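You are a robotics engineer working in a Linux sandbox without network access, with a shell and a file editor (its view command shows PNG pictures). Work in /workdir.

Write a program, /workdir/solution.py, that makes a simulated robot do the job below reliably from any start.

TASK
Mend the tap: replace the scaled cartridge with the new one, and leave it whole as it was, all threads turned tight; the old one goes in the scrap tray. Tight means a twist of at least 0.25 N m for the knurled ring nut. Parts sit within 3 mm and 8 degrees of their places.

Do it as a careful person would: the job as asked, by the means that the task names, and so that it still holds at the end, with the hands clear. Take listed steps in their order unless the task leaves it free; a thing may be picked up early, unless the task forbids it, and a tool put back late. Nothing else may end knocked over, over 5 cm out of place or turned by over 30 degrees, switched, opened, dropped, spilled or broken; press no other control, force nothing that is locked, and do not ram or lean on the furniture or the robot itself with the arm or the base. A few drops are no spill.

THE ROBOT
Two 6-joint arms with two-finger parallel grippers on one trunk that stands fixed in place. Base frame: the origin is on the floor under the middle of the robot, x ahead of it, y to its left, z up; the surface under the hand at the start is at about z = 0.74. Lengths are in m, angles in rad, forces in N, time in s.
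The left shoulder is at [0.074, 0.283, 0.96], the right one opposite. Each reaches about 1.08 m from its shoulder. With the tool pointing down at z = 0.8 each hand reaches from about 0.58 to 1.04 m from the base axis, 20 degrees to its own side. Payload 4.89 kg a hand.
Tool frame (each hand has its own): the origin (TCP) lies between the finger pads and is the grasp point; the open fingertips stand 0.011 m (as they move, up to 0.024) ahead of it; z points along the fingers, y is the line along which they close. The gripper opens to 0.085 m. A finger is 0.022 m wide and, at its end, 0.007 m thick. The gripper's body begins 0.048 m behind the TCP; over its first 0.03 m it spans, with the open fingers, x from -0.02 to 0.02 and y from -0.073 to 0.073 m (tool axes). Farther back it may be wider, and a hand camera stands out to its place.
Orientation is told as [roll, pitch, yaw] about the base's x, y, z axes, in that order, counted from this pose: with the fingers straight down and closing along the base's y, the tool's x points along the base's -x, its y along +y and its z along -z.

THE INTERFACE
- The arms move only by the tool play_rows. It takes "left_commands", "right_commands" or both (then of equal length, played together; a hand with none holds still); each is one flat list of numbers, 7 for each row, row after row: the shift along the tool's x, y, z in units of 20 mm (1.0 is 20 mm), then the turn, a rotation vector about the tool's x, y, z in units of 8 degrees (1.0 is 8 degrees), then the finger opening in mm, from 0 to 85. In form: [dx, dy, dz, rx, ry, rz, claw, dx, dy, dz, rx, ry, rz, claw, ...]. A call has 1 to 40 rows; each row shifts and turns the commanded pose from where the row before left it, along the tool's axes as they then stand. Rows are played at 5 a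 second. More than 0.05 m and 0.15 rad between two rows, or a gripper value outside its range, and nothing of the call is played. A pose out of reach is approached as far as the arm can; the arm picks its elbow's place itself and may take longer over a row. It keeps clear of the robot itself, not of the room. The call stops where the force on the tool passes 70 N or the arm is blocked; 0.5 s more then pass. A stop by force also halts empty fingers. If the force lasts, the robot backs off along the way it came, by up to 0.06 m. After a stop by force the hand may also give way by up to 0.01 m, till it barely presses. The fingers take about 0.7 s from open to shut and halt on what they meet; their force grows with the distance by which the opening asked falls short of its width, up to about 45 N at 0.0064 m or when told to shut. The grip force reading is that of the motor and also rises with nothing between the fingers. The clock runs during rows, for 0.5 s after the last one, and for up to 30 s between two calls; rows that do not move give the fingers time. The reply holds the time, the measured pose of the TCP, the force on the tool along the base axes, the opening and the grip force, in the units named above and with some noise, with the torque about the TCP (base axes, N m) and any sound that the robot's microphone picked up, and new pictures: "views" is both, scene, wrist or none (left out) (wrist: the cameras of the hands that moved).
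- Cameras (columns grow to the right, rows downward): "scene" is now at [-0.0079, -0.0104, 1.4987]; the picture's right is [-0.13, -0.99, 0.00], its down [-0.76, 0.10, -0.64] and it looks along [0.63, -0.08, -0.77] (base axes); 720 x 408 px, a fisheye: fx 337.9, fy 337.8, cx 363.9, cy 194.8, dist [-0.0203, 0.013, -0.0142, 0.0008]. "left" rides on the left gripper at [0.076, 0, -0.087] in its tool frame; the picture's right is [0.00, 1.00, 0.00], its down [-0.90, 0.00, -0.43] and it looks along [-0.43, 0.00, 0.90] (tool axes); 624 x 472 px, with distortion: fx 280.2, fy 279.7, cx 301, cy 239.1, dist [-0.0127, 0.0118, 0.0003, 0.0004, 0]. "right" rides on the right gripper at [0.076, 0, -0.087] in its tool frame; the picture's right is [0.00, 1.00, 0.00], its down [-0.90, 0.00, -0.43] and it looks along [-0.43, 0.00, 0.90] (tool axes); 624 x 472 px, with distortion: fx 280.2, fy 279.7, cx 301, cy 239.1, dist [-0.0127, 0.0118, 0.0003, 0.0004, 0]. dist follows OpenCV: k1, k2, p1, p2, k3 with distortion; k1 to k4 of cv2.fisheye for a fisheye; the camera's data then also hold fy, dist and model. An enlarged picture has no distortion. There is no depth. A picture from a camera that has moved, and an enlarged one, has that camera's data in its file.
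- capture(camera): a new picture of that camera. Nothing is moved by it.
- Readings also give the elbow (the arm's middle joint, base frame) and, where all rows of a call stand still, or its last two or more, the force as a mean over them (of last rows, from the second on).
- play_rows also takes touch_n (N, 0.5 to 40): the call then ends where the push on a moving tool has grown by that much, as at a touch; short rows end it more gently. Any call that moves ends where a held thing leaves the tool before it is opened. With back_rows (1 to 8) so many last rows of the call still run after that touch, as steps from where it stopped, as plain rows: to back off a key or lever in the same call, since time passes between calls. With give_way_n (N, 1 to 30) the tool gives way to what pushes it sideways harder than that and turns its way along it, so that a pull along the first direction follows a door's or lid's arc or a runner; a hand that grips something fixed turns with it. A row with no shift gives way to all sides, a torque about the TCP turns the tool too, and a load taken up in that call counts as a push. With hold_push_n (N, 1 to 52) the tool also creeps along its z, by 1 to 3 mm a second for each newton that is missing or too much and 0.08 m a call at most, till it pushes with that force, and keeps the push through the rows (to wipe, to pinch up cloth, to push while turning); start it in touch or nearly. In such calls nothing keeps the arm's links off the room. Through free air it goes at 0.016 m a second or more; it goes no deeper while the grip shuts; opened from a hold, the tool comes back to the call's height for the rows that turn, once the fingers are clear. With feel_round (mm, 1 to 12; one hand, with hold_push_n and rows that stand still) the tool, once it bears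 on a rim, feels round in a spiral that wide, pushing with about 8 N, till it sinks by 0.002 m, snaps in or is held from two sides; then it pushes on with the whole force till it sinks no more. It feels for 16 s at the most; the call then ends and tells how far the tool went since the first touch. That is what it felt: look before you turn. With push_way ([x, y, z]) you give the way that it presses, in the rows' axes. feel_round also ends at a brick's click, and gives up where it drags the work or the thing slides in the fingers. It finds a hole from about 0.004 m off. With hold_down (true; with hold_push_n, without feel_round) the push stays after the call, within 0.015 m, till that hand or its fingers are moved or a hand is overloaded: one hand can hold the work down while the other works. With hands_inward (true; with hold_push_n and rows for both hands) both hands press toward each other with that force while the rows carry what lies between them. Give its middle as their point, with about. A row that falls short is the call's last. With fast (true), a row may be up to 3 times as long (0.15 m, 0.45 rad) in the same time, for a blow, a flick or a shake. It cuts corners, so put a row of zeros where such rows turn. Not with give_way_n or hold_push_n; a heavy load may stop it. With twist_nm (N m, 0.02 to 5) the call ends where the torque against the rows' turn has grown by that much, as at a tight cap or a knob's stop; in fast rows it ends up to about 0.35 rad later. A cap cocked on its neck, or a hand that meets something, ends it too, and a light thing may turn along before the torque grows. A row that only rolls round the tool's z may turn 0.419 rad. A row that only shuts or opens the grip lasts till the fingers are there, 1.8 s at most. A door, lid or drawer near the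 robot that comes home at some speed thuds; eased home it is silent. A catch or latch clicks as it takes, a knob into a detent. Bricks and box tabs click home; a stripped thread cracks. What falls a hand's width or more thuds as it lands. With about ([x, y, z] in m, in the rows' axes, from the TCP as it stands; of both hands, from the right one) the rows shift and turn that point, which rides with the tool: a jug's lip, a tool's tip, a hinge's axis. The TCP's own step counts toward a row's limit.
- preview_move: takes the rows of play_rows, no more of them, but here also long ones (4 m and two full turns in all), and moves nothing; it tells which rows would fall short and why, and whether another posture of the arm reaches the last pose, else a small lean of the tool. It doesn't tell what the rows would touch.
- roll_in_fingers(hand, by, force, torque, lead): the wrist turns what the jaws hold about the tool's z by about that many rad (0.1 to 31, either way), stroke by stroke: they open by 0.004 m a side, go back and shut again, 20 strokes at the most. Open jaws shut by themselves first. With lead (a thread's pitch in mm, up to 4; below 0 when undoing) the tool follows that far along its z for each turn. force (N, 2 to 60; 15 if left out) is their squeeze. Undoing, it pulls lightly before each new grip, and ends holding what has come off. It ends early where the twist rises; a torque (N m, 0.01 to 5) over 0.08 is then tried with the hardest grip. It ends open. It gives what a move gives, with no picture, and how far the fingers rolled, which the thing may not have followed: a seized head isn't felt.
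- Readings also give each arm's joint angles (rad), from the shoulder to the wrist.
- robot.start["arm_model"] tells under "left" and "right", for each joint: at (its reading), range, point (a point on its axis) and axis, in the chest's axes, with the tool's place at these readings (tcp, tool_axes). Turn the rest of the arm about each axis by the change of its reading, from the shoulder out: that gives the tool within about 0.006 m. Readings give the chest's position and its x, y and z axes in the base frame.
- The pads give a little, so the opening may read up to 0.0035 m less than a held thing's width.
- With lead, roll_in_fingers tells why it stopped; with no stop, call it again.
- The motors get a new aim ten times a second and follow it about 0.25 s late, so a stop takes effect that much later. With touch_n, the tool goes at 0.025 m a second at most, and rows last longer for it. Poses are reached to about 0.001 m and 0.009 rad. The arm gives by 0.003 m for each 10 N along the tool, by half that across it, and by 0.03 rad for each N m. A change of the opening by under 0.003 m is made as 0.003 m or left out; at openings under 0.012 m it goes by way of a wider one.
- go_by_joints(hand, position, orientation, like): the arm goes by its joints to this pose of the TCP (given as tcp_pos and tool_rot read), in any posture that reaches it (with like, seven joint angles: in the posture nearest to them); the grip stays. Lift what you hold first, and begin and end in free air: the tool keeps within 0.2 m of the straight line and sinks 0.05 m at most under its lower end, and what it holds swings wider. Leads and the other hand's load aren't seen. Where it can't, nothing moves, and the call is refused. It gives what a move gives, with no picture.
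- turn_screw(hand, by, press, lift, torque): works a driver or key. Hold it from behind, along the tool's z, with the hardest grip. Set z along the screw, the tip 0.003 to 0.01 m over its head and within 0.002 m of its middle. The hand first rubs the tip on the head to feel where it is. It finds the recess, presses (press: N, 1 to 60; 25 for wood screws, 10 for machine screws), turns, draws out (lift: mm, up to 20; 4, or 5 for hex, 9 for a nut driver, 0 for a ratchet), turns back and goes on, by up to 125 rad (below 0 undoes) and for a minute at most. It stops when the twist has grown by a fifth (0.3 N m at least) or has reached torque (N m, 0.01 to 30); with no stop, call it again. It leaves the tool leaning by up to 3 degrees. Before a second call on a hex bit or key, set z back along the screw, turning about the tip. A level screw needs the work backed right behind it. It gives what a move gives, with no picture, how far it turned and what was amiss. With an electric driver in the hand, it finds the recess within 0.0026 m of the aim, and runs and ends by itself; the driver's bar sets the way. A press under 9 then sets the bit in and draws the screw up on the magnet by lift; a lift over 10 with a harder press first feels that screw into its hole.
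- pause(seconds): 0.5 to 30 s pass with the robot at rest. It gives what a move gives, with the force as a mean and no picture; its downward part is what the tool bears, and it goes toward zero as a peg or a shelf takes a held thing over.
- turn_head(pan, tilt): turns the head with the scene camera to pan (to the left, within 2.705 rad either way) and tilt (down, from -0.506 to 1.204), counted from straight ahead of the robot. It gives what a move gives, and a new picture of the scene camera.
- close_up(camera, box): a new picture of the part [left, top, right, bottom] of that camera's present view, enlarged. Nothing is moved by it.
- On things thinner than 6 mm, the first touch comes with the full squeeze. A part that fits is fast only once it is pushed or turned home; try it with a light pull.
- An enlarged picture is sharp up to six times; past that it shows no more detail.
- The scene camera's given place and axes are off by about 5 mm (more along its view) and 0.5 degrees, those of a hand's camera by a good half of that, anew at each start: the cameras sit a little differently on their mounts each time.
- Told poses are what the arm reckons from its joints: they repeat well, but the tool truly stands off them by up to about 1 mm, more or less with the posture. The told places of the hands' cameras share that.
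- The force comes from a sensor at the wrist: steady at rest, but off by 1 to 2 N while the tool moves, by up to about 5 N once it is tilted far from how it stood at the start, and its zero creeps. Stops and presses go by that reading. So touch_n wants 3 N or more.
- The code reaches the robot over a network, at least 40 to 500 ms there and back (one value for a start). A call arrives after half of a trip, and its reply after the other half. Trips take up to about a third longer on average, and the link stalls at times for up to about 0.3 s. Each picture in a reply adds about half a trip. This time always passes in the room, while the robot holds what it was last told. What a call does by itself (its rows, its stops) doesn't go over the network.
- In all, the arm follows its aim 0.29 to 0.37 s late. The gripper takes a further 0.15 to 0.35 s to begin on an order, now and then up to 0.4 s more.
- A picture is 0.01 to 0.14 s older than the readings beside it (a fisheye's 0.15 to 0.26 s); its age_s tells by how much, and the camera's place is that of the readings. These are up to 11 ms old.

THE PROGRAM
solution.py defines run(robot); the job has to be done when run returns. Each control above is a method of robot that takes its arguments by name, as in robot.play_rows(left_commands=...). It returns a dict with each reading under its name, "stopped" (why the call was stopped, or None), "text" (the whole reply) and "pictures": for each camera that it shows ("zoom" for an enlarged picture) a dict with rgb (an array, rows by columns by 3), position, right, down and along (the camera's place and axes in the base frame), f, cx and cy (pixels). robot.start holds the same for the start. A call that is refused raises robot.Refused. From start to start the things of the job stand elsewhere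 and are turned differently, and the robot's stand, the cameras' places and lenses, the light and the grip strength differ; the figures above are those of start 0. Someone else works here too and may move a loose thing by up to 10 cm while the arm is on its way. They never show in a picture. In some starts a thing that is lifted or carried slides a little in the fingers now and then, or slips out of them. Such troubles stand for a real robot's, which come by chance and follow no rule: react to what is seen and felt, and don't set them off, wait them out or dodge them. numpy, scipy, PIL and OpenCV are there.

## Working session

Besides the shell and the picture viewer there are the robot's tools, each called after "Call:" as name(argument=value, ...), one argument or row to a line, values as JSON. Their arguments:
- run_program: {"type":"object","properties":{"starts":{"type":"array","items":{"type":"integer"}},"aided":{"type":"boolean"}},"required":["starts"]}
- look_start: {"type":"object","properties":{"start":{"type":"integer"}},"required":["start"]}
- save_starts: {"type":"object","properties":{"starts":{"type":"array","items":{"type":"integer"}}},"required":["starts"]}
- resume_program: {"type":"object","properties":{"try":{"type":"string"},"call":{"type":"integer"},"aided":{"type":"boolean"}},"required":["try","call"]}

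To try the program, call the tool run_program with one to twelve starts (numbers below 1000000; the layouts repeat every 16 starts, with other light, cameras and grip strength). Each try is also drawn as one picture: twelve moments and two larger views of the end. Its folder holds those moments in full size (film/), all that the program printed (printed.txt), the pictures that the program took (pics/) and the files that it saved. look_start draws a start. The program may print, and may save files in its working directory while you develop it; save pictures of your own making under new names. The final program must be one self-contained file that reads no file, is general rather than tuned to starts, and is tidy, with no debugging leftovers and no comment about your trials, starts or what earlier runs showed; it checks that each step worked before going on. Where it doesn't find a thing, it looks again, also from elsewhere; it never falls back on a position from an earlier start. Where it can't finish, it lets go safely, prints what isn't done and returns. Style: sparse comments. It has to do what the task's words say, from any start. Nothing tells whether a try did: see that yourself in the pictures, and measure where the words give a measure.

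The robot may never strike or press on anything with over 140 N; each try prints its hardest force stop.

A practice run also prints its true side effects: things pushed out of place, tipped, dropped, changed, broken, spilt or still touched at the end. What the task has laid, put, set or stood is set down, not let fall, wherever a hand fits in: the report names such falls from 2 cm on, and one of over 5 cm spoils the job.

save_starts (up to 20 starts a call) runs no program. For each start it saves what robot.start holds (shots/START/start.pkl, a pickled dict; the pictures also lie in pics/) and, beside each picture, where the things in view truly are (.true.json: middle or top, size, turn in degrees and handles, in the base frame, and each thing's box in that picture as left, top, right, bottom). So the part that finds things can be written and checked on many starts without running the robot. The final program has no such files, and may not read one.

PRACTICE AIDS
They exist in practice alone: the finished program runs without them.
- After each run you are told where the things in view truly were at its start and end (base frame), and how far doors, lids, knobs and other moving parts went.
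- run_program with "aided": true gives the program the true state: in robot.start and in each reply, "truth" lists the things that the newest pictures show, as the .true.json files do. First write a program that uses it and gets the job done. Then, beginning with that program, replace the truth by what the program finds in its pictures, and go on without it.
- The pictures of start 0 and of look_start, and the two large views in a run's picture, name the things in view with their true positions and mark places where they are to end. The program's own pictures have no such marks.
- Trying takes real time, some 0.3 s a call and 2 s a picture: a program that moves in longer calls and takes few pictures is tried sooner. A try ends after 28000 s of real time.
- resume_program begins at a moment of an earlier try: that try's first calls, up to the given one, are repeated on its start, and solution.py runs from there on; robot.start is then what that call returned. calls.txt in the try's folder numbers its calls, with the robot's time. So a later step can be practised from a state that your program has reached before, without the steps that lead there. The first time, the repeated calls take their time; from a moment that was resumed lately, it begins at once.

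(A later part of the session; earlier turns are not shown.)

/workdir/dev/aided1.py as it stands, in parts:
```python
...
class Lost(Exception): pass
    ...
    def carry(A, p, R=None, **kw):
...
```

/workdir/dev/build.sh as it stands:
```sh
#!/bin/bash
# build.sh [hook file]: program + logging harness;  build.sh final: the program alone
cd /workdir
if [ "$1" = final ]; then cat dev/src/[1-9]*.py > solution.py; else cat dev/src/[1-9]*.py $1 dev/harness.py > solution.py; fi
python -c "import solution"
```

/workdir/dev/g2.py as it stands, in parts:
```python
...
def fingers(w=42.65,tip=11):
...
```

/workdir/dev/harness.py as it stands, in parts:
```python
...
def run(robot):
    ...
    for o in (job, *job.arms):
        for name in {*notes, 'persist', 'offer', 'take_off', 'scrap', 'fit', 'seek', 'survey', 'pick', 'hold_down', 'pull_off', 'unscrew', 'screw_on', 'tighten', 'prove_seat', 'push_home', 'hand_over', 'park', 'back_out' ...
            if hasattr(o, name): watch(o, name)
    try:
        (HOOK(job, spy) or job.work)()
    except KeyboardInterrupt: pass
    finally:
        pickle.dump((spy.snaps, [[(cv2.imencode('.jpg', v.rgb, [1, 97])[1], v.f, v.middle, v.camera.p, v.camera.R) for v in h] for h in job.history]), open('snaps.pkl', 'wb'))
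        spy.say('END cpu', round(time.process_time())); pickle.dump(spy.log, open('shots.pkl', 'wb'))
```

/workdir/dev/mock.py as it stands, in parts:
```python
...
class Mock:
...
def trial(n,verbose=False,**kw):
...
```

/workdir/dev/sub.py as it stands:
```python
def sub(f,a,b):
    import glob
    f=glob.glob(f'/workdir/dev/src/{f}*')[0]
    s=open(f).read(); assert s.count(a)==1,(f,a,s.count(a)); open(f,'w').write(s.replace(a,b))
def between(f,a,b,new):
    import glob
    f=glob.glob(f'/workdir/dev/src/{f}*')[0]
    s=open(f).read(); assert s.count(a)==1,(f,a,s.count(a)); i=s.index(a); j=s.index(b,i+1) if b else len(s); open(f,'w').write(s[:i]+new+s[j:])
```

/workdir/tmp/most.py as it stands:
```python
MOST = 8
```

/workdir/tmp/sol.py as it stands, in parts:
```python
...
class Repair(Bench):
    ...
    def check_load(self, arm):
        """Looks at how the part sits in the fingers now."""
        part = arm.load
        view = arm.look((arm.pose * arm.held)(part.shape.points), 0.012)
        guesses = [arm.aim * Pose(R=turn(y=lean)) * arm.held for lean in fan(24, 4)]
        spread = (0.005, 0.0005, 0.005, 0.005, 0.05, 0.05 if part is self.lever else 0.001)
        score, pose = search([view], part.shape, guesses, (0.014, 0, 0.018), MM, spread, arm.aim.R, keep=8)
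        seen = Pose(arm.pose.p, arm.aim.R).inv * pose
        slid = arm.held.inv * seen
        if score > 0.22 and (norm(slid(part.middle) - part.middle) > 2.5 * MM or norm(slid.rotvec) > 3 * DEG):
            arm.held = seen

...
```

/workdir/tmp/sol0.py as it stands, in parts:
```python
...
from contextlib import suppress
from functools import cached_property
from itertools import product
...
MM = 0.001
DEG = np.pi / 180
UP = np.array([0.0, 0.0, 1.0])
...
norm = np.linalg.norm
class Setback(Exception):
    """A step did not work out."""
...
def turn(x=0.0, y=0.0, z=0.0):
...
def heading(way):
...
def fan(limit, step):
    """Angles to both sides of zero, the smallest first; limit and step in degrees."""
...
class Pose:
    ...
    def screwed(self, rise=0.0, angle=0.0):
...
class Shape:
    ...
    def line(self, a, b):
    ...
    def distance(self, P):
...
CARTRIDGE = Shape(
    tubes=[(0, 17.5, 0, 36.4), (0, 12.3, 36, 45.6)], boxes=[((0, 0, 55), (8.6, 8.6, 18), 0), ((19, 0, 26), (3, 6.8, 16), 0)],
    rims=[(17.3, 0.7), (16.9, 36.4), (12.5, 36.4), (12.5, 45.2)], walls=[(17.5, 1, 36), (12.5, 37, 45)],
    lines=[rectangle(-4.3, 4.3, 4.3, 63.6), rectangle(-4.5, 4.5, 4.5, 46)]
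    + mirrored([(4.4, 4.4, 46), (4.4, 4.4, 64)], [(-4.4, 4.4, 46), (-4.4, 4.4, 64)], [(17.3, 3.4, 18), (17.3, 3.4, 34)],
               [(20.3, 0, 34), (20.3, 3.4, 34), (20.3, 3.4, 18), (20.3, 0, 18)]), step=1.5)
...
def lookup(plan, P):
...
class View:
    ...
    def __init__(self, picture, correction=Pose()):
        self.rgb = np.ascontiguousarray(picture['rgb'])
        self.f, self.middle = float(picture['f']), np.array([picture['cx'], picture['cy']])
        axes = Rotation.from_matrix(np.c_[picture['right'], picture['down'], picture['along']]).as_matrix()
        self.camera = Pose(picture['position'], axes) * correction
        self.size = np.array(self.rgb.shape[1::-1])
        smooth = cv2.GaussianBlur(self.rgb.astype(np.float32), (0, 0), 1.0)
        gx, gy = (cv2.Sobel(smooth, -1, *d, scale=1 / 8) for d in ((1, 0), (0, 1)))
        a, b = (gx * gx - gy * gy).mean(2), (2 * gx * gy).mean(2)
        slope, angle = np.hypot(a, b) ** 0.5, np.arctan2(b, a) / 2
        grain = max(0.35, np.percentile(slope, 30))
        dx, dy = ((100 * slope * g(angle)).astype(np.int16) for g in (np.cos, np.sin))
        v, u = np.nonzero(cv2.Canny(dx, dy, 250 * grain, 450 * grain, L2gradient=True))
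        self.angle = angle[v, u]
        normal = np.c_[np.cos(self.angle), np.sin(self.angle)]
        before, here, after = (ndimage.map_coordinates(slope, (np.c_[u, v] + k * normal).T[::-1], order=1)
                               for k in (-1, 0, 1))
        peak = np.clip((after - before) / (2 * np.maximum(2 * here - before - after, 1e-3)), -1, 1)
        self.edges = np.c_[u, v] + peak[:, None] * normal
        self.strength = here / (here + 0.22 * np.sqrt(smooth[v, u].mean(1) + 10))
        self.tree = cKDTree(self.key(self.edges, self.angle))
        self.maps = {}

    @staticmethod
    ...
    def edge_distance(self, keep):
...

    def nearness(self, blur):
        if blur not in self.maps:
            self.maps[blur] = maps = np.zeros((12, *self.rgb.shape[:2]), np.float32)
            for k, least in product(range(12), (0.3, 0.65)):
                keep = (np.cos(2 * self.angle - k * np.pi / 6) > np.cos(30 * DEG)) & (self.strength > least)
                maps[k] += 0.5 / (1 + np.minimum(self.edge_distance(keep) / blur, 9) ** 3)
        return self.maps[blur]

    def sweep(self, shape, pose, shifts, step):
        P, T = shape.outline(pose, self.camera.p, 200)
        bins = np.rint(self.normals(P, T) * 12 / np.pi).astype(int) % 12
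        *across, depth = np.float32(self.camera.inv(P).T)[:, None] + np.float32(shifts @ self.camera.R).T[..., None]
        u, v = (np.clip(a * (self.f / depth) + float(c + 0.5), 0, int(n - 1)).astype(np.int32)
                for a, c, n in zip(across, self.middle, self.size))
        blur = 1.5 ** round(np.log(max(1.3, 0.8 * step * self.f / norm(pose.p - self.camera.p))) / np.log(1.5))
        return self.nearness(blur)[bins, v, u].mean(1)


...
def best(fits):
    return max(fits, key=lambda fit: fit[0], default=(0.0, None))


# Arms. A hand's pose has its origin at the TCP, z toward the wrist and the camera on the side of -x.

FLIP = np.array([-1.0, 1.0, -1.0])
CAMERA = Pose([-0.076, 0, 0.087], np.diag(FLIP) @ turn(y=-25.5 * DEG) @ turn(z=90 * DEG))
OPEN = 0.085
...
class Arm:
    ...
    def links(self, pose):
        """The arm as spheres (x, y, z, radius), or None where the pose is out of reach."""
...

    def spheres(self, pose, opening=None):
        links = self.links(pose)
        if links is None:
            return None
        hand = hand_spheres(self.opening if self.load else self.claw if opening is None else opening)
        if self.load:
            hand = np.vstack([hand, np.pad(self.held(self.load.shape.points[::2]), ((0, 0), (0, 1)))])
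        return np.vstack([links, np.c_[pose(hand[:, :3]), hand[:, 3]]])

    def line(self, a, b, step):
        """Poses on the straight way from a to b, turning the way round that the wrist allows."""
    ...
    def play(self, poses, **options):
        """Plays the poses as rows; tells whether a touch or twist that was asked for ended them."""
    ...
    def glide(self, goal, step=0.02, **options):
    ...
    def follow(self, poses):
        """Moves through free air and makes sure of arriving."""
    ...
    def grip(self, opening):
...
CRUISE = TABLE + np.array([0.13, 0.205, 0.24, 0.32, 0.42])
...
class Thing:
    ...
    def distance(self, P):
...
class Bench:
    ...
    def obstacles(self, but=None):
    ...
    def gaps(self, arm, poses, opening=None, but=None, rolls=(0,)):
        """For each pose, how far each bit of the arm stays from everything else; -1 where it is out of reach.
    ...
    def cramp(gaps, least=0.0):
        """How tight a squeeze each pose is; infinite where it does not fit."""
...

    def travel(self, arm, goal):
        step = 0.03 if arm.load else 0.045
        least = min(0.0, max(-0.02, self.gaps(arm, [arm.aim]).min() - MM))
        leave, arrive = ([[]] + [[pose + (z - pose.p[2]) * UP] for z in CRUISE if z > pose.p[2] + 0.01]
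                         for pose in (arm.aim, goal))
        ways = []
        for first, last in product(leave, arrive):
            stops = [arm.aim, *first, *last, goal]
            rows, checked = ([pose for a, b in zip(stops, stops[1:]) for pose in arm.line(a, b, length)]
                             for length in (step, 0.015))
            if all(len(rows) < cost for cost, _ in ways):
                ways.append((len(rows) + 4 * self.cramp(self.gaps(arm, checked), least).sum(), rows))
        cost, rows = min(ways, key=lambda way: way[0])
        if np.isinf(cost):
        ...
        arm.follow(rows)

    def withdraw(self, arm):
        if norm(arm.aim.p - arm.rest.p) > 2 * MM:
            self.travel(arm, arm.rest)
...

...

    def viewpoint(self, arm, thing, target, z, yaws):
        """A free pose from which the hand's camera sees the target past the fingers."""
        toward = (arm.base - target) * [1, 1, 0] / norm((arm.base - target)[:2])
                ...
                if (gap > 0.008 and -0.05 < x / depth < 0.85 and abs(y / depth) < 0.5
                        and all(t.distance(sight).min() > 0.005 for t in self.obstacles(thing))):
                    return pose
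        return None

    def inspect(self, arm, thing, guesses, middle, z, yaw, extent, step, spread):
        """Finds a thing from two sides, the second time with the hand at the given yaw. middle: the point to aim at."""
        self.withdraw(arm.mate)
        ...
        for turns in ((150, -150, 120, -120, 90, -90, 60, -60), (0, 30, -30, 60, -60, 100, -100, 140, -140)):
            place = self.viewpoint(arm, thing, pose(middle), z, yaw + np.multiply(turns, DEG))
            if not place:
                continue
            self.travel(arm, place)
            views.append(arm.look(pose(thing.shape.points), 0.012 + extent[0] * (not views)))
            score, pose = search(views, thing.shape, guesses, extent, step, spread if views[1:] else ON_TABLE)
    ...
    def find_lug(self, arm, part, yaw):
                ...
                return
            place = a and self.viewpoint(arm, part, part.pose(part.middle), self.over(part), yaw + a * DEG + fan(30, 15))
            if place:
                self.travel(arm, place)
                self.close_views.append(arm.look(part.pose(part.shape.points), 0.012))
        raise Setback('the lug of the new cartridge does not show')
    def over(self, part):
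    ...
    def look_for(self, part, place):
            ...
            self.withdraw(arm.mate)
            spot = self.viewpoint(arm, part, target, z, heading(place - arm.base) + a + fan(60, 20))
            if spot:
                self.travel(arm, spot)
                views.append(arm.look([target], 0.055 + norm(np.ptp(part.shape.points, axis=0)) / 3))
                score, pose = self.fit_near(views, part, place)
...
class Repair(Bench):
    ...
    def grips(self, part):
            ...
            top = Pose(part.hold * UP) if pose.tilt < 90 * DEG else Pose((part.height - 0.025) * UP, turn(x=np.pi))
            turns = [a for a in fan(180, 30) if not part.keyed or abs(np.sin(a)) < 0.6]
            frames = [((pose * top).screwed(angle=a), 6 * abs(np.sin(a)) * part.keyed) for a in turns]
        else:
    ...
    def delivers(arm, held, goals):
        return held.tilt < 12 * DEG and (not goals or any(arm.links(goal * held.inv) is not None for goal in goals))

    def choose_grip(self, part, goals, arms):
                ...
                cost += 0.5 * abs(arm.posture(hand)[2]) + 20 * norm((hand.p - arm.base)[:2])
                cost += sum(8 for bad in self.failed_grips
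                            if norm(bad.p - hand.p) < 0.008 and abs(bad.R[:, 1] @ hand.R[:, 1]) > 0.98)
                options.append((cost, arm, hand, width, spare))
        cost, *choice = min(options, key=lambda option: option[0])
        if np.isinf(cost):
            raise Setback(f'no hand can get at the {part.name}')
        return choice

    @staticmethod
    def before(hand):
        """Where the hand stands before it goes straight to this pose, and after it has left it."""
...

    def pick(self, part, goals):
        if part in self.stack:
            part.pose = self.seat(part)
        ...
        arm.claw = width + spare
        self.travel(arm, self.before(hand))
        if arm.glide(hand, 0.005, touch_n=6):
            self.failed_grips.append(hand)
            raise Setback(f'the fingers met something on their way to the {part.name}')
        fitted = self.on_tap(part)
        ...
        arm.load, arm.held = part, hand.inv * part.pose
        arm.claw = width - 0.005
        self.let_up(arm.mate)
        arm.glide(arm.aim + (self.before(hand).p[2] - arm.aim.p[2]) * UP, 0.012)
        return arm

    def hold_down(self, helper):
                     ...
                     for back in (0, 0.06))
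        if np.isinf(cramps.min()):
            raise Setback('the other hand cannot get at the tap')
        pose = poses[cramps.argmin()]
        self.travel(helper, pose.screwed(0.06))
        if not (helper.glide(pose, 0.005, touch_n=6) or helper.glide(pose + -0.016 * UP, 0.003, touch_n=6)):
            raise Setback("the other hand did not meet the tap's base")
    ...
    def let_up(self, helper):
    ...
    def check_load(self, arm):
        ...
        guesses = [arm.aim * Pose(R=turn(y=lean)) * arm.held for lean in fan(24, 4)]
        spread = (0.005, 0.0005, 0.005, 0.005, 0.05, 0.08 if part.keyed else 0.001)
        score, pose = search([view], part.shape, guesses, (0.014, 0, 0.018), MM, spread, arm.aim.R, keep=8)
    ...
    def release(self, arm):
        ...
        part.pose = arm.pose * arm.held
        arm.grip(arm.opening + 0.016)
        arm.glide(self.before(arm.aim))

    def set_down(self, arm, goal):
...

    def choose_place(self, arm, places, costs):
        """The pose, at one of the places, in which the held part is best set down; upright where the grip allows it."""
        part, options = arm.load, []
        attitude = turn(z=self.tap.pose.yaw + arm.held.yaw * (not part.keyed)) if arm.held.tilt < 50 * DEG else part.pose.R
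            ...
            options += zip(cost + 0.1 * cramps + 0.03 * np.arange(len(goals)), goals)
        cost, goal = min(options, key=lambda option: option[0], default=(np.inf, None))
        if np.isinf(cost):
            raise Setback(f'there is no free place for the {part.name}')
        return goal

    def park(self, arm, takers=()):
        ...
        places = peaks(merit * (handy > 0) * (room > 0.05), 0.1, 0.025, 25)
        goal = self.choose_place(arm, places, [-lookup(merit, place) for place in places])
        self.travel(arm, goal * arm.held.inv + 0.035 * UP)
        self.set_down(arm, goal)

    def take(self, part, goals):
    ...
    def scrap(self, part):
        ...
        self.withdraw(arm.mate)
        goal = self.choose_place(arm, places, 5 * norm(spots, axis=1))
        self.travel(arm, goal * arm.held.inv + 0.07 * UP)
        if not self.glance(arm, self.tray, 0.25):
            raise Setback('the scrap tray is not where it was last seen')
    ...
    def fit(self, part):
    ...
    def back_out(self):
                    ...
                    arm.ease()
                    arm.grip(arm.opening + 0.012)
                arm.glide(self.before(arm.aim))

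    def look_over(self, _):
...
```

View /workdir/tmp/m.png

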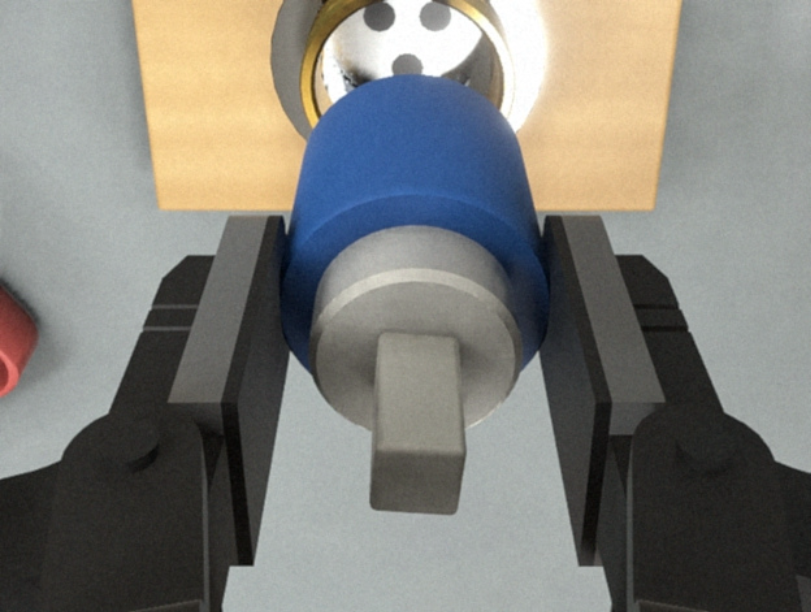

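```bash
cd /workdir; PYTHONPATH=dev python - <<'EOF'
from sub import *
sub(5,"0.05, 0.08 if part.keyed else 0.001)","0.05, 0.05 if part is self.lever else 0.001)")
sub(1,"from functools import cached_property","from functools import cached_property, lru_cache")
sub(2,"        self.maps = {}\n","")
between(2,"    def nearness(self, blur):","    def sweep(",'''    @lru_cache(12)
    def nearness(self, blur):
        """For each of twelve directions, how near each pixel is to an edge that runs that way."""
        maps = np.zeros((12, *self.rgb.shape[:2]), np.uint8)
        for k, least in product(range(12), (0.3, 0.65)):
            keep = (np.cos(2 * self.angle - k * np.pi / 6) > np.cos(30 * DEG)) & (self.strength > least)
            maps[k] += np.uint8(127 / (1 + np.minimum(self.edge_distance(keep) / blur, 9) ** 3))
        return maps

''')
between(4,"    def travel(self, arm, goal):","    def withdraw(",'''    def route(self, arm, goal):
        """The poses along the best way to the goal, or None if no way is clear."""
        step = 0.03 if arm.load else 0.045
        least = min(0.0, max(-0.02, self.gaps(arm, [arm.aim]).min() - MM))
        leave, arrive = ([[]] + [[pose + (z - pose.p[2]) * UP] for z in CRUISE if z > pose.p[2] + 0.01]
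                         for pose in (arm.aim, goal))
        lowest, way = np.inf, None
        for first, last in product(leave, arrive):
            stops = [arm.aim, *first, *last, goal]
            rows, checked = ([pose for a, b in zip(stops, stops[1:]) for pose in arm.line(a, b, length)]
                             for length in (step, 0.015))
            if len(rows) < lowest:
                cost = len(rows) + 4 * self.cramp(self.gaps(arm, checked), least).sum()
                if cost < lowest:
                    lowest, way = cost, rows
        return way

    def travel(self, arm, *goals):
        """Goes to the first of the goals to which a way is clear."""
        rows = next(filter(None, (self.route(arm, goal) for goal in goals)), None)
        if not rows:
            raise Setback(f'the {arm.name} arm finds no clear way')
        arm.follow(rows)

''')
sub(4,'''    def viewpoint(self, arm, thing, target, z, yaws):
        """A free pose from which the hand's camera sees the target past the fingers."""''','''    def face(self, arm, thing, target, z, yaws):
        """Goes to where the hand's camera sees the target past the fingers; tells whether there is such a place."""''')
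sub(4,'''                        and all(t.distance(sight).min() > 0.005 for t in self.obstacles(thing))):
                    return pose
        return None
''','''                        and all(t.distance(sight).min() > 0.005 for t in self.obstacles(thing))
                        and (rows := self.route(arm, pose))):
                    arm.follow(rows)
                    return True
        return False
''')
sub(4,'''            place = self.viewpoint(arm, thing, pose(middle), z, yaw + np.multiply(turns, DEG))
            if not place:
                continue
            self.travel(arm, place)
''','''            if not self.face(arm, thing, pose(middle), z, yaw + np.multiply(turns, DEG)):
                continue
''')
sub(4,'''            place = a and self.viewpoint(arm, part, part.pose(part.middle), self.over(part), yaw + a * DEG + fan(30, 15))
            if place:
                self.travel(arm, place)
''','''            if a and self.face(arm, part, part.pose(part.middle), self.over(part), yaw + a * DEG + fan(30, 15)):
''')
sub(4,'''            spot = self.viewpoint(arm, part, target, z, heading(place - arm.base) + a + fan(60, 20))
            if spot:
                self.travel(arm, spot)
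''','''            if self.face(arm, part, target, z, heading(place - arm.base) + a + fan(60, 20)):
''')
sub(5,'''            turns = [a for a in fan(180, 30) if not part.keyed or abs(np.sin(a)) < 0.6]
''','''            flats = (np.arange(32) + 0.5) * np.pi / 16 if part.shape is CARTRIDGE else fan(180, 30)
            turns = [a for a in flats if not part.keyed or abs(np.sin(a)) < 0.6]
''')
sub(5,'''                cost += sum(8 for bad in self.failed_grips
''','''                cost += sum(8 if by is arm else 4 for by, bad in self.failed_grips
''')
sub(5,'''        self.travel(arm, self.before(hand))
        if arm.glide(hand, 0.005, touch_n=6):
            self.failed_grips.append(hand)
''','''        try:
            self.seize(arm, part, hand, width)
        except Setback:
            self.failed_grips.append((arm, hand))
            raise
        self.let_up(arm.mate)
        arm.glide(arm.aim + (self.before(hand).p[2] - arm.aim.p[2]) * UP, 0.012)
        return arm

    def seize(self, arm, part, hand, width):
        """Grips the part and, if it is on the tap, works it loose."""
        self.travel(arm, self.before(hand))
        if arm.glide(hand, 0.005, touch_n=6):
''')
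sub(5,'''        arm.claw = width - 0.005
        self.let_up(arm.mate)
        arm.glide(arm.aim + (self.before(hand).p[2] - arm.aim.p[2]) * UP, 0.012)
        return arm
''','''        arm.claw = width - 0.005
''')
sub(5,'''        if np.isinf(cramps.min()):
            raise Setback('the other hand cannot get at the tap')
        pose = poses[cramps.argmin()]
        self.travel(helper, pose.screwed(0.06))
''','''        costs = cramps + [2 * norm(pose(0.1 * UP) - helper.aim.p) for pose in poses]
        self.travel(helper, *[pose.screwed(0.06) for pose in cheapest(zip(costs, poses))])
        pose = helper.aim.screwed(-0.06)
''')
sub(2,'''    return max(fits, key=lambda fit: fit[0], default=(0.0, None))
''','''    return max(fits, key=lambda fit: fit[0], default=(0.0, None))


def cheapest(options):
    """Of pairs of a cost and a choice, the best few choices that are possible at all."""
    return [choice for cost, choice in sorted(options, key=lambda option: option[0])[:25] if cost < np.inf]
''')
sub(5,'''                options.append((cost, arm, hand, width, spare))
        cost, *choice = min(options, key=lambda option: option[0])
        if np.isinf(cost):
            raise Setback(f'no hand can get at the {part.name}')
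        return choice
''','''                options.append((cost, (arm, hand, width, spare)))
        if not cheapest(options):
            raise Setback(f'no hand can get at the {part.name}')
        return cheapest(options)[0]
''')
sub(5,'''    def choose_place(self, arm, places, costs):
        """The pose, at one of the places, in which the held part is best set down; upright where the grip allows it."""
''','''    def carry(self, arm, places, costs, height):
        """Brings the held part over the best of the places, upright if the grip allows it; gives its pose to be."""
''')
sub(5,'''        cost, goal = min(options, key=lambda option: option[0], default=(np.inf, None))
        if np.isinf(cost):
            raise Setback(f'there is no free place for the {part.name}')
        return goal
''','''        self.travel(arm, *[goal * arm.held.inv + height * UP for goal in cheapest(options)])
        return (arm.aim + -height * UP) * arm.held
''')
sub(5,'''        goal = self.choose_place(arm, places, [-lookup(merit, place) for place in places])
        self.travel(arm, goal * arm.held.inv + 0.035 * UP)
        self.set_down(arm, goal)
''','''        self.set_down(arm, self.carry(arm, places, [-lookup(merit, place) for place in places], 0.035))
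''')
sub(5,'''        goal = self.choose_place(arm, places, 5 * norm(spots, axis=1))
        self.travel(arm, goal * arm.held.inv + 0.07 * UP)
''','''        goal = self.carry(arm, places, 5 * norm(spots, axis=1), 0.07)
''')
EOF
python --version; cat > dev/m1.py <<'EOF'
import sys; sys.path.insert(0,'/workdir/dev')
import mock; from mock import *
np.set_printoptions(precision=3,suppress=True)
init=Mock.__init__
def noisy(s,n,**k):
    init(s,n,**k); r=s.rng
    d=Pose(np.r_[r.normal(0,.006,2),0],turn(z=r.normal(0,.03))); tap=s.W['tap']; new=tap*d
    for name in('tap','lever','dome','ring nut','old cartridge'): s.W[name]=new*tap.inv*s.W[name]
    for name in('leaflet','scrap tray'): s.W[name]=s.W[name]*Pose(np.r_[r.normal(0,.006,2),0],turn(z=r.normal(0,.02)))
Mock.__init__=noisy
mode,a,b=sys.argv[1],int(sys.argv[2]),int(sys.argv[3])
names=['lever','dome','ring nut','old cartridge','new cartridge']
for seed in range(a,b):
    r=np.random.default_rng(seed+999); kw={}
    if 'd' in mode: kw['drop']=(names[r.integers(5)],int(r.integers(1,12)))
    if 'm' in mode: kw['move']=(['lever','dome','ring nut','new cartridge','scrap tray'][r.integers(5)],int(r.integers(0,400)))
    trial(seed%16,seed=seed,**kw)
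EOF
export OMP_NUM_THREADS=1 OPENBLAS_NUM_THREADS=1; (timeout 560 python dev/m1.py n 0 32 > tmp/a.txt 2>&1 &  timeout 560 python dev/m1.py d 100 132 > tmp/b.txt 2>&1; wait); cut -c1-150 tmp/a.txt | grep -v "OK .*| 0$"; grep -c OK tmp/a.txt; cut -c1-400 tmp/b.txt
```

```text
Python 3.13.15
32
4 OK  t=709 calls=261 pics=79 cpu=9 {'seed': 100, 'drop': ('dome', 1)} dome at [0.758 0.05  0.765] tilt 0 | 1
5 OK  t=762 calls=280 pics=83 cpu=10 {'seed': 101, 'drop': ('ring nut', 3)} ring nut at [0.892 0.141 0.789] tilt 90 | 1
6 OK  t=805 calls=290 pics=92 cpu=12 {'seed': 102, 'drop': ('dome', 10)} dome at [0.802 0.075 0.777] tilt 180 | 1
7 OK  t=728 calls=268 pics=81 cpu=12 {'seed': 103, 'drop': ('dome', 6)} dome at [0.947 0.191 0.74 ] tilt 0 | 1
8 OK  t=801 calls=291 pics=87 cpu=13 {'seed': 104, 'drop': ('ring nut', 3)} ring nut at [0.821 0.051 0.766] tilt 180 | 1
9 OK  t=778 calls=285 pics=88 cpu=10 {'seed': 105, 'drop': ('new cartridge', 1)} new cartridge at [0.584 0.183 0.757] tilt 90 | 1
10 OK  t=822 calls=293 pics=94 cpu=11 {'seed': 106, 'drop': ('new cartridge', 8)} new cartridge at [0.581 0.01  0.757] tilt 90 | 1
11 OK  t=786 calls=284 pics=87 cpu=11 {'seed': 107, 'drop': ('dome', 9)} dome at [ 0.855 -0.286  0.767] tilt 90 | 1
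12 OK  t=631 calls=241 pics=68 cpu=7 {'seed': 108, 'drop': ('old cartridge', 9)} | 0
13 OK  t=716 calls=264 pics=82 cpu=9 {'seed': 109, 'drop': ('new cartridge', 5)} new cartridge at [ 0.868 -0.15   0.739] tilt 0 | 1
14 OK  t=712 calls=267 pics=80 cpu=10 {'seed': 110, 'drop': ('ring nut', 5)} ring nut at [0.918 0.114 0.74 ] tilt 0 | 1
15 FAIL t=268 calls=106 pics=26 cpu=5 {'seed': 111, 'drop': ('old cartridge', 6)} old cartridge at [ 0.93  -0.114  0.761] tilt 90 | Setback: the old cartridge slipped out of the fingers tmp/sol.py", line 1318, in persist
    self.back_out()
    ~~~~~~~~~~~~~^^
  File "/workdir/tmp/sol.py", line 1299, in back_out
    arm.glide(self.before(arm.aim))
    ~~~~~~~~~^^^^^^^^^^^^^^^^^^^^^^
  File "/workdir/tmp/sol.py", line 462, in glide
    return self.play(self.line(self.aim, goal, step), **options)
           ~~~~~~~~~^^^^^^^^^^^^^^^^^^^^^^^^^^^^^^^^^^^^^^^^^^^^
  File "/workdir/tmp/sol.py", line 442, in play
    reply = self.robot.play_rows(**{self.name + '_commands': np.round(rows, 6).tolist()}, **options)
  File "/workdir/dev/mock.py", line 41, in play_rows
    c=H['cmd']; assert arm.links(c+-.002*UP) is not None or arm.links(c) is not None,('out of reach',h,c.p,arm.posture(c)[2])
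                       ^^^^^^^^^^^^^^^^^^^^^^^^^^^^^^^^^^^^^^^^^^^^^^^^^^^^^^^^^^^^^
AssertionError: ('out of reach', 'right', array([ 0.899, -0.117,  0.943]), np.float64(0.05209261360286476))

0 OK  t=724 calls=261 pics=81 cpu=9 {'seed': 112, 'drop': ('new cartridge', 10)} new cartridge at [0.903 0.117 0.739] tilt 0 | 1
1 OK  t=731 calls=274 pics=81 cpu=10 {'seed': 113, 'drop': ('dome', 7)} dome at [ 0.651 -0.018  0.74 ] tilt 0 | 1
2 OK  t=649 calls=245 pics=72 cpu=7 {'seed': 114, 'drop': ('old cartridge', 11)} | 0
3 OK  t=720 calls=260 pics=80 cpu=9 {'seed': 115, 'drop': ('lever', 2)} lever at [0.72  0.188 0.765] tilt 0 | 1
4 OK  t=772 calls=282 pics=85 cpu=11 {'seed': 116, 'drop': ('lever', 3)} lever at [0.645 0.213 0.764] tilt 90 | 1
5 OK  t=755 calls=279 pics=82 cpu=10 {'seed': 117, 'drop': ('dome', 11)} dome at [0.73  0.235 0.767] tilt 90 | 1
6 OK  t=723 calls=264 pics=84 cpu=9 {'seed': 118, 'drop': ('old cartridge', 8)} old cartridge at [ 0.552 -0.335  0.757] tilt 90 | 1
7 OK  t=708 calls=258 pics=78 cpu=9 {'seed': 119, 'drop': ('new cartridge', 5)} new cartridge at [0.902 0.231 0.739] tilt 0 | 1
8 OK  t=769 calls=280 pics=83 cpu=11 {'seed': 120, 'drop': ('new cartridge', 8)} new cartridge at [0.853 0.211 0.782] tilt 90 | 1
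9 OK  t=728 calls=265 pics=84 cpu=10 {'seed': 121, 'drop': ('old cartridge', 4)} old cartridge at [ 0.745 -0.069  0.782] tilt 90 | 1
10 OK  t=786 calls=288 pics=91 cpu=11 {'seed': 122, 'drop': ('dome', 2)} dome at [0.608 0.167 0.777] tilt 180 | 1
11 OK  t=664 calls=247 pics=74 cpu=8 {'seed': 123, 'drop': ('old cartridge', 11)} | 0
12 OK  t=674 calls=256 pics=76 cpu=9 {'seed': 124, 'drop': ('dome', 5)} dome at [0.661 0.221 0.74 ] tilt 0 | 1
13 OK  t=707 calls=261 pics=81 cpu=9 {'seed': 125, 'drop': ('new cartridge', 2)} new cartridge at [0.754 0.168 0.739] tilt 0 | 1
14 OK  t=683 calls=256 pics=76 cpu=9 {'seed': 126, 'drop': ('ring nut', 11)} ring nut at [0.66 0.03 0.74] tilt 0 | 1
15 OK  t=754 calls=279 pics=84 cpu=11 {'seed': 127, 'drop': ('dome', 3)} dome at [ 0.777 -0.02   0.802] tilt 180 | 1
0 OK  t=727 calls=261 pics=81 cpu=11 {'seed': 128, 'drop': ('lever', 10)} lever at [0.869 0.041 0.765] tilt 0 | 1
1 OK  t=726 calls=271 pics=84 cpu=11 {'seed': 129, 'drop': ('ring nut', 10)} ring nut at [ 0.969 -0.034  0.74 ] tilt 0 | 1
2 OK  t=706 calls=261 pics=80 cpu=9 {'seed': 130, 'drop': ('new cartridge', 6)} new cartridge at [0.684 0.019 0.739] tilt 0 | 1
3 FAIL t=375 calls=126 pics=49 cpu=6 {'seed': 131, 'drop': ('ring nut', 3)} ring nut at [0.802 0.094 0.764] tilt 90 | Setback: the ring nut slipped out of the fingers Setback: no hand can get at the ring nut Setback: no hand can get at the ring nut Setback: no hand can get at the ring nut Setback: no hand can get at the ring nut Setback: no hand can get at the ring nut Not done: take off the ring 
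```

```bash
cd /workdir; PYTHONPATH=dev python - <<'EOF'
from sub import *
sub(5,'''        arm.grip(arm.opening + 0.016)
        arm.glide(self.before(arm.aim))
''','''        arm.grip(arm.opening + 0.016)
        self.draw_back(arm)
''')
sub(5,'''                    arm.grip(arm.opening + 0.012)
                arm.glide(self.before(arm.aim))
''','''                    arm.grip(arm.opening + 0.012)
                self.draw_back(arm)
''')
sub(5,'''    def pick(self, part, goals):
''','''    def draw_back(self, arm):
        arm.play([pose for pose in arm.line(arm.aim, self.before(arm.aim), 0.02) if arm.reaches(pose)])

    def pick(self, part, goals):
''')
sub(5,"any(arm.links(goal * held.inv) is not None for goal in goals)","any(arm.reaches(goal * held.inv) for goal in goals)")
sub(3,'''    def spheres(self, pose, opening=None):
''','''    def reaches(self, pose):
        return self.links(pose) is not None

    def spheres(self, pose, opening=None):
''')
EOF
sed -i "s/spy.say('END cpu', round(time.process_time()))/import resource; spy.say('END cpu', round(time.process_time()), 'MB', resource.getrusage(0).ru_maxrss\/\/1024)/" dev/harness.py; dev/build.sh tmp/most.py; export OMP_NUM_THREADS=1 OPENBLAS_NUM_THREADS=1; nohup nice python dev/m1.py dm 200 360 > tmp/b.txt 2>&1 &
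```

```text
(no output)
```

Call:
run_program(
  starts=[43,51,52,53,54,55,56,57,58,59,60,61],
  aided=true,
)

```text
start 43: the program ran to its end; ended at 862 s after 396 calls; force stops 0; side effects: none; picture: runs/035_start43/film.png
truly, at the start (base frame, m): mixer tap middle [0.764, -0.138, 0.802], turned 76.0 degrees; new cartridge middle [0.647, 0.188, 0.776], turned 99.0 degrees; chrome dome middle [0.742, -0.132, 0.871], turned 76.0 degrees; tap lever middle [0.773, -0.14, 0.906], turned 76.0 degrees; tap scrap top [0.699, -0.346, 0.744], turned 96.0 degrees; scrap tray middle [0.699, -0.346, 0.754], turned 96.0 degrees; leaflet middle [0.417, 0.171, 0.873], turned 95.0 degrees; small teal t-shirt middle [0.397, -0.271, 0.777], its own corners (two of the hem, then the upper outer ends) [[0.327, -0.272, 0.742], [0.382, -0.273, 0.741], [0.424, -0.365, 0.741], [0.337, -0.19, 0.745]], the middle of its top edge [0.488, -0.278, 0.741], 20% lying open; white spares dish middle [0.645, 0.187, 0.746], turned 99.0 degrees
truly, at the end (base frame, m): mixer tap middle [0.764, -0.138, 0.802], turned 75.0 degrees; new cartridge middle [0.744, -0.133, 0.872], turned 77.0 degrees; chrome dome middle [0.742, -0.132, 0.871], turned 76.0 degrees; tap lever middle [0.773, -0.14, 0.906], turned 76.0 degrees; scaled cartridge middle [0.697, -0.348, 0.776], turned 75.0 degrees; tap scrap top [0.699, -0.346, 0.744], turned 96.0 degrees

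start 51: the program ran to its end; ended at 790 s after 380 calls; force stops 0; side effects: none; picture: runs/035_start51/film.png
truly, at the start (base frame, m): mixer tap middle [0.7, 0.125, 0.802], turned 69.0 degrees; new cartridge middle [0.657, 0.359, 0.776], turned 70.0 degrees; chrome dome middle [0.679, 0.133, 0.871], turned 69.0 degrees; tap lever middle [0.708, 0.122, 0.906], turned 69.0 degrees; tap scrap top [0.692, -0.179, 0.744], turned 75.0 degrees; scrap tray middle [0.692, -0.179, 0.754], turned 75.0 degrees; leaflet middle [0.406, 0.329, 0.873], turned 87.0 degrees; small teal t-shirt middle [0.397, -0.071, 0.777], its own corners (two of the hem, then the upper outer ends) [[0.327, -0.072, 0.742], [0.382, -0.073, 0.741], [0.424, -0.165, 0.741], [0.337, 0.01, 0.745]], the middle of its top edge [0.488, -0.078, 0.741], 20% lying open; white spares dish middle [0.656, 0.36, 0.746], turned 70.0 degrees
truly, at the end (base frame, m): mixer tap middle [0.7, 0.125, 0.802], turned 69.0 degrees; new cartridge middle [0.68, 0.133, 0.872], turned 67.0 degrees; chrome dome middle [0.678, 0.134, 0.871], turned 69.0 degrees; tap lever middle [0.708, 0.122, 0.906], turned 69.0 degrees; scaled cartridge middle [0.697, -0.181, 0.776], turned 69.0 degrees; tap scrap top [0.692, -0.179, 0.744], turned 75.0 degrees

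start 52: the program ran to its end; ended at 756 s after 366 calls; force stops 0; side effects: none; picture: runs/035_start52/film.png
truly, at the start (base frame, m): mixer tap middle [0.742, -0.009, 0.802], turned 80.0 degrees; new cartridge middle [0.842, 0.184, 0.776], turned 121.0 degrees; chrome dome middle [0.72, -0.005, 0.871], turned 80.0 degrees; tap lever middle [0.751, -0.011, 0.906], turned 80.0 degrees; tap scrap top [0.79, -0.235, 0.744], turned 128.0 degrees; leaflet middle [0.502, 0.308, 0.873], turned 86.0 degrees; small teal t-shirt middle [0.497, -0.121, 0.777], its own corners (two of the hem, then the upper outer ends) [[0.427, -0.122, 0.742], [0.481, -0.123, 0.741], [0.524, -0.216, 0.741], [0.437, -0.04, 0.745]], the middle of its top edge [0.588, -0.128, 0.741], 20% lying open; white spares dish middle [0.841, 0.183, 0.746], turned 121.0 degrees; scrap tray middle [0.79, -0.235, 0.754], turned 128.0 degrees
truly, at the end (base frame, m): mixer tap middle [0.742, -0.009, 0.802], turned 80.0 degrees; new cartridge middle [0.721, -0.006, 0.872], turned 81.0 degrees; chrome dome middle [0.72, -0.005, 0.871], turned 80.0 degrees; tap lever middle [0.751, -0.011, 0.906], turned 80.0 degrees; scaled cartridge middle [0.793, -0.239, 0.776], turned 80.0 degrees; tap scrap top [0.79, -0.235, 0.744], turned 128.0 degrees; leaflet middle [0.502, 0.308, 0.873], turned 86.0 degrees

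start 53: the program ran to its end; ended at 739 s after 372 calls; force stops 0; side effects: none; picture: runs/035_start53/film.png
truly, at the start (base frame, m): mixer tap middle [0.876, 0.11, 0.802], turned 33.0 degrees; new cartridge middle [0.783, 0.358, 0.776], turned 112.0 degrees; chrome dome middle [0.863, 0.129, 0.871], turned 33.0 degrees; tap lever middle [0.88, 0.102, 0.906], turned 33.0 degrees; tap scrap top [0.701, -0.171, 0.744], turned 121.0 degrees; leaflet middle [0.467, 0.282, 0.873], turned 87.0 degrees; small teal t-shirt middle [0.497, -0.071, 0.777], its own corners (two of the hem, then the upper outer ends) [[0.427, -0.072, 0.742], [0.482, -0.073, 0.741], [0.524, -0.165, 0.741], [0.437, 0.01, 0.745]], the middle of its top edge [0.588, -0.078, 0.741], 20% lying open; white spares dish middle [0.782, 0.358, 0.746], turned 112.0 degrees; scrap tray middle [0.701, -0.171, 0.754], turned 121.0 degrees
truly, at the end (base frame, m): mixer tap middle [0.875, 0.11, 0.802], turned 33.0 degrees; new cartridge middle [0.864, 0.128, 0.872], turned 34.0 degrees; chrome dome middle [0.863, 0.13, 0.871], turned 33.0 degrees; tap lever middle [0.88, 0.103, 0.906], turned 33.0 degrees; scaled cartridge middle [0.7, -0.175, 0.776], turned 33.0 degrees; tap scrap top [0.701, -0.171, 0.744], turned 121.0 degrees

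start 54: the program did not end by itself; ended at 624 s after 347 calls; force stops 0; side effects: none; picture: runs/035_start54/film.png
truly, at the start (base frame, m): mixer tap middle [0.698, -0.011, 0.802], turned 118.0 degrees; new cartridge middle [0.661, 0.223, 0.776], turned 72.0 degrees; chrome dome middle [0.678, -0.022, 0.871], turned 118.0 degrees; tap lever middle [0.706, -0.007, 0.906], turned 118.0 degrees; tap scrap top [0.615, -0.251, 0.744], turned 127.0 degrees; leaflet middle [0.357, 0.107, 0.873], turned 99.0 degrees; scrap tray middle [0.615, -0.251, 0.754], turned 127.0 degrees; white spares dish middle [0.66, 0.224, 0.746], turned 72.0 degrees; small teal t-shirt middle [0.397, -0.221, 0.777], its own corners (two of the hem, then the upper outer ends) [[0.327, -0.222, 0.742], [0.382, -0.223, 0.741], [0.424, -0.315, 0.741], [0.337, -0.14, 0.745]], the middle of its top edge [0.488, -0.228, 0.741], 20% lying open
truly, at the end (base frame, m): mixer tap middle [0.698, -0.011, 0.802], turned 118.0 degrees; new cartridge middle [0.679, -0.021, 0.872], turned 118.0 degrees; chrome dome middle [0.678, -0.022, 0.871], turned 119.0 degrees; tap lever middle [0.778, -0.149, 0.756], turned 118.0 degrees; scaled cartridge middle [0.616, -0.251, 0.776], turned 118.0 degrees; tap scrap top [0.615, -0.251, 0.744], turned 127.0 degrees; scrap tray middle [0.615, -0.251, 0.754], turned 127.0 degrees; small teal t-shirt middle [0.397, -0.221, 0.777], its own corners (two of the hem, then the upper outer ends) [[0.327, -0.222, 0.742], [0.382, -0.223, 0.741], [0.424, -0.315, 0.741], [0.337, -0.14, 0.745]], the middle of its top edge [0.488, -0.228, 0.741], 20% lying open; white spares dish middle [0.66, 0.224, 0.746], turned 72.0 degrees

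start 55: the program ran to its end; ended at 922 s after 416 calls; force stops 0; side effects: none; picture: runs/035_start55/film.png
truly, at the start (base frame, m): mixer tap middle [0.839, 0.009, 0.802], turned 80.0 degrees; new cartridge middle [0.803, 0.233, 0.776], turned 61.0 degrees; chrome dome middle [0.816, 0.013, 0.871], turned 80.0 degrees; tap lever middle [0.847, 0.007, 0.906], turned 80.0 degrees; tap scrap top [0.754, -0.22, 0.744], turned 80.0 degrees; leaflet middle [0.547, 0.311, 0.873], turned 91.0 degrees; small teal t-shirt middle [0.547, -0.121, 0.777], its own corners (two of the hem, then the upper outer ends) [[0.477, -0.122, 0.742], [0.531, -0.123, 0.741], [0.574, -0.216, 0.741], [0.487, -0.04, 0.745]], the middle of its top edge [0.638, -0.128, 0.741], 20% lying open; scrap tray middle [0.754, -0.22, 0.754], turned 80.0 degrees; white spares dish middle [0.802, 0.234, 0.746], turned 61.0 degrees
truly, at the end (base frame, m): mixer tap middle [0.839, 0.009, 0.802], turned 80.0 degrees; new cartridge middle [0.818, 0.012, 0.872], turned 78.0 degrees; chrome dome middle [0.816, 0.013, 0.871], turned 68.0 degrees; tap lever middle [0.847, 0.007, 0.906], turned 79.0 degrees; scaled cartridge middle [0.733, -0.183, 0.776], turned 20.0 degrees; tap scrap top [0.754, -0.22, 0.744], turned 80.0 degrees; leaflet middle [0.547, 0.311, 0.873], turned 91.0 degrees
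Setback: the fingers missed the dome

start 56: the program ran to its end; ended at 828 s after 404 calls; force stops 0; side effects: none; picture: runs/035_start56/film.png
truly, at the start (base frame, m): mixer tap middle [0.764, 0.146, 0.802], turned 61.0 degrees; new cartridge middle [0.769, 0.372, 0.776], turned 77.0 degrees; chrome dome middle [0.744, 0.157, 0.871], turned 61.0 degrees; tap lever middle [0.771, 0.142, 0.906], turned 61.0 degrees; tap scrap top [0.715, -0.088, 0.744], turned 81.0 degrees; leaflet middle [0.503, 0.291, 0.873], turned 94.0 degrees; small teal t-shirt middle [0.497, -0.071, 0.777], its own corners (two of the hem, then the upper outer ends) [[0.427, -0.072, 0.742], [0.481, -0.073, 0.741], [0.524, -0.166, 0.741], [0.437, 0.01, 0.745]], the middle of its top edge [0.588, -0.078, 0.741], 20% lying open; scrap tray middle [0.715, -0.088, 0.754], turned 81.0 degrees; white spares dish middle [0.767, 0.372, 0.746], turned 77.0 degrees
truly, at the end (base frame, m): mixer tap middle [0.763, 0.146, 0.802], turned 62.0 degrees; new cartridge middle [0.744, 0.156, 0.872], turned 60.0 degrees; chrome dome middle [0.743, 0.157, 0.871], turned 35.0 degrees; tap lever middle [0.771, 0.143, 0.906], turned 63.0 degrees; scaled cartridge middle [0.717, -0.083, 0.776], turned 61.0 degrees; tap scrap top [0.715, -0.088, 0.744], turned 81.0 degrees; leaflet middle [0.503, 0.291, 0.873], turned 94.0 degrees
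Setback: the dome is not where it was last seen

start 57: the program ran to its end; ended at 839 s after 384 calls; force stops 0; side effects: none; picture: runs/035_start57/film.png
truly, at the start (base frame, m): mixer tap middle [0.715, -0.007, 0.802], turned 81.0 degrees; new cartridge middle [0.703, 0.289, 0.776], turned 82.0 degrees; chrome dome middle [0.693, -0.004, 0.871], turned 81.0 degrees; tap lever middle [0.724, -0.009, 0.906], turned 81.0 degrees; tap scrap top [0.69, -0.302, 0.744], turned 114.0 degrees; leaflet middle [0.422, 0.213, 0.873], turned 96.0 degrees; scrap tray middle [0.69, -0.302, 0.754], turned 114.0 degrees; small teal t-shirt middle [0.447, -0.171, 0.777], its own corners (two of the hem, then the upper outer ends) [[0.377, -0.172, 0.742], [0.432, -0.173, 0.741], [0.474, -0.265, 0.741], [0.387, -0.09, 0.745]], the middle of its top edge [0.538, -0.178, 0.741], 20% lying open; white spares dish middle [0.702, 0.289, 0.746], turned 82.0 degrees
truly, at the end (base frame, m): mixer tap middle [0.715, -0.007, 0.802], turned 81.0 degrees; new cartridge middle [0.694, -0.004, 0.872], turned 81.0 degrees; chrome dome middle [0.693, -0.004, 0.871], turned 81.0 degrees; tap lever middle [0.724, -0.008, 0.906], turned 81.0 degrees; scaled cartridge middle [0.693, -0.302, 0.776], turned 81.0 degrees; tap scrap top [0.69, -0.302, 0.744], turned 114.0 degrees
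Setback: the ring nut is not where it was last seen

start 58: the program ran to its end; ended at 956 s after 413 calls; force stops 0; side effects: none; picture: runs/035_start58/film.png
truly, at the start (base frame, m): mixer tap middle [0.736, 0.005, 0.802], turned 112.0 degrees; new cartridge middle [0.744, 0.201, 0.776], turned 82.0 degrees; chrome dome middle [0.714, -0.004, 0.871], turned 112.0 degrees; tap lever middle [0.744, 0.008, 0.906], turned 112.0 degrees; tap scrap top [0.628, -0.196, 0.744], turned 88.0 degrees; leaflet middle [0.428, 0.238, 0.873], turned 89.0 degrees; white spares dish middle [0.742, 0.201, 0.746], turned 82.0 degrees; scrap tray middle [0.628, -0.196, 0.754], turned 88.0 degrees; small teal t-shirt middle [0.447, -0.171, 0.777], its own corners (two of the hem, then the upper outer ends) [[0.377, -0.172, 0.742], [0.431, -0.173, 0.741], [0.474, -0.266, 0.741], [0.387, -0.09, 0.745]], the middle of its top edge [0.538, -0.178, 0.741], 20% lying open
truly, at the end (base frame, m): mixer tap middle [0.736, 0.004, 0.802], turned 112.0 degrees; new cartridge middle [0.716, -0.004, 0.872], turned 112.0 degrees; chrome dome middle [0.714, -0.004, 0.871], turned 110.0 degrees; tap lever middle [0.744, 0.008, 0.906], turned 112.0 degrees; scaled cartridge middle [0.631, -0.198, 0.776], turned 142.0 degrees; tap scrap top [0.628, -0.196, 0.744], turned 88.0 degrees
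Setback: the ring nut is not where it was last seen

start 59: the program ran to its end; ended at 723 s after 388 calls; force stops 0; side effects: none; picture: runs/035_start59/film.png
truly, at the start (base frame, m): mixer tap middle [0.764, -0.138, 0.802], turned 76.0 degrees; new cartridge middle [0.647, 0.188, 0.776], turned 99.0 degrees; chrome dome middle [0.742, -0.132, 0.871], turned 76.0 degrees; tap lever middle [0.773, -0.14, 0.906], turned 76.0 degrees; tap scrap top [0.699, -0.346, 0.744], turned 96.0 degrees; scrap tray middle [0.699, -0.346, 0.754], turned 96.0 degrees; leaflet middle [0.418, 0.171, 0.873], turned 95.0 degrees; small teal t-shirt middle [0.397, -0.271, 0.777], its own corners (two of the hem, then the upper outer ends) [[0.327, -0.272, 0.742], [0.382, -0.273, 0.741], [0.424, -0.365, 0.741], [0.337, -0.19, 0.745]], the middle of its top edge [0.488, -0.278, 0.741], 20% lying open; white spares dish middle [0.645, 0.187, 0.746], turned 99.0 degrees
truly, at the end (base frame, m): mixer tap middle [0.764, -0.138, 0.802], turned 76.0 degrees; new cartridge middle [0.744, -0.133, 0.872], turned 78.0 degrees; chrome dome middle [0.742, -0.132, 0.871], turned 79.0 degrees; tap lever middle [0.773, -0.139, 0.906], turned 76.0 degrees; scaled cartridge middle [0.7, -0.347, 0.776], turned 75.0 degrees; tap scrap top [0.699, -0.346, 0.744], turned 96.0 degrees

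start 60: the program did not end by itself; ended at 677 s after 363 calls; force stops 0; side effects: none; picture: runs/035_start60/film.png
truly, at the start (base frame, m): mixer tap middle [0.762, 0.076, 0.802], turned 100.0 degrees; new cartridge middle [0.771, 0.295, 0.776], turned 85.0 degrees; chrome dome middle [0.74, 0.072, 0.871], turned 100.0 degrees; tap lever middle [0.771, 0.077, 0.906], turned 100.0 degrees; tap scrap top [0.769, -0.108, 0.744], turned 90.0 degrees; small teal t-shirt middle [0.497, -0.121, 0.777], its own corners (two of the hem, then the upper outer ends) [[0.427, -0.122, 0.742], [0.481, -0.123, 0.741], [0.524, -0.216, 0.741], [0.437, -0.04, 0.745]], the middle of its top edge [0.588, -0.128, 0.741], 20% lying open; leaflet middle [0.491, 0.284, 0.873], turned 88.0 degrees; scrap tray middle [0.769, -0.108, 0.754], turned 90.0 degrees; white spares dish middle [0.769, 0.296, 0.746], turned 85.0 degrees
truly, at the end (base frame, m): mixer tap middle [0.762, 0.076, 0.802], turned 100.0 degrees; new cartridge middle [0.741, 0.072, 0.872], turned 98.0 degrees; chrome dome middle [0.739, 0.072, 0.871], turned 100.0 degrees; tap lever middle [0.771, 0.077, 0.906], turned 100.0 degrees; scaled cartridge middle [0.768, -0.108, 0.776], turned 100.0 degrees; tap scrap top [0.769, -0.108, 0.744], turned 90.0 degrees; leaflet middle [0.491, 0.284, 0.873], turned 88.0 degrees

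start 61: the program ran to its end; ended at 935 s after 429 calls; force stops 0; side effects: none; picture: runs/035_start61/film.png
truly, at the start (base frame, m): mixer tap middle [0.739, -0.109, 0.802], turned 103.0 degrees; new cartridge middle [0.761, 0.072, 0.776], turned 74.0 degrees; chrome dome middle [0.716, -0.114, 0.871], turned 103.0 degrees; tap lever middle [0.747, -0.107, 0.906], turned 103.0 degrees; tap scrap top [0.792, -0.358, 0.744], turned 85.0 degrees; leaflet middle [0.493, 0.193, 0.873], turned 96.0 degrees; small teal t-shirt middle [0.497, -0.221, 0.777], its own corners (two of the hem, then the upper outer ends) [[0.427, -0.222, 0.742], [0.482, -0.223, 0.741], [0.524, -0.315, 0.741], [0.437, -0.14, 0.745]], the middle of its top edge [0.588, -0.228, 0.741], 20% lying open; white spares dish middle [0.76, 0.072, 0.746], turned 74.0 degrees
truly, at the end (base frame, m): mixer tap middle [0.738, -0.109, 0.802], turned 102.0 degrees; new cartridge middle [0.718, -0.113, 0.872], turned 104.0 degrees; chrome dome middle [0.716, -0.114, 0.871], turned 102.0 degrees; tap lever middle [0.747, -0.107, 0.906], turned 103.0 degrees; scaled cartridge middle [0.792, -0.359, 0.776], turned 102.0 degrees; tap scrap top [0.792, -0.358, 0.744], turned 85.0 degrees
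Setback: the new cartridge slipped out of the fingers
Setback: the ring nut is not where it was last seen
```

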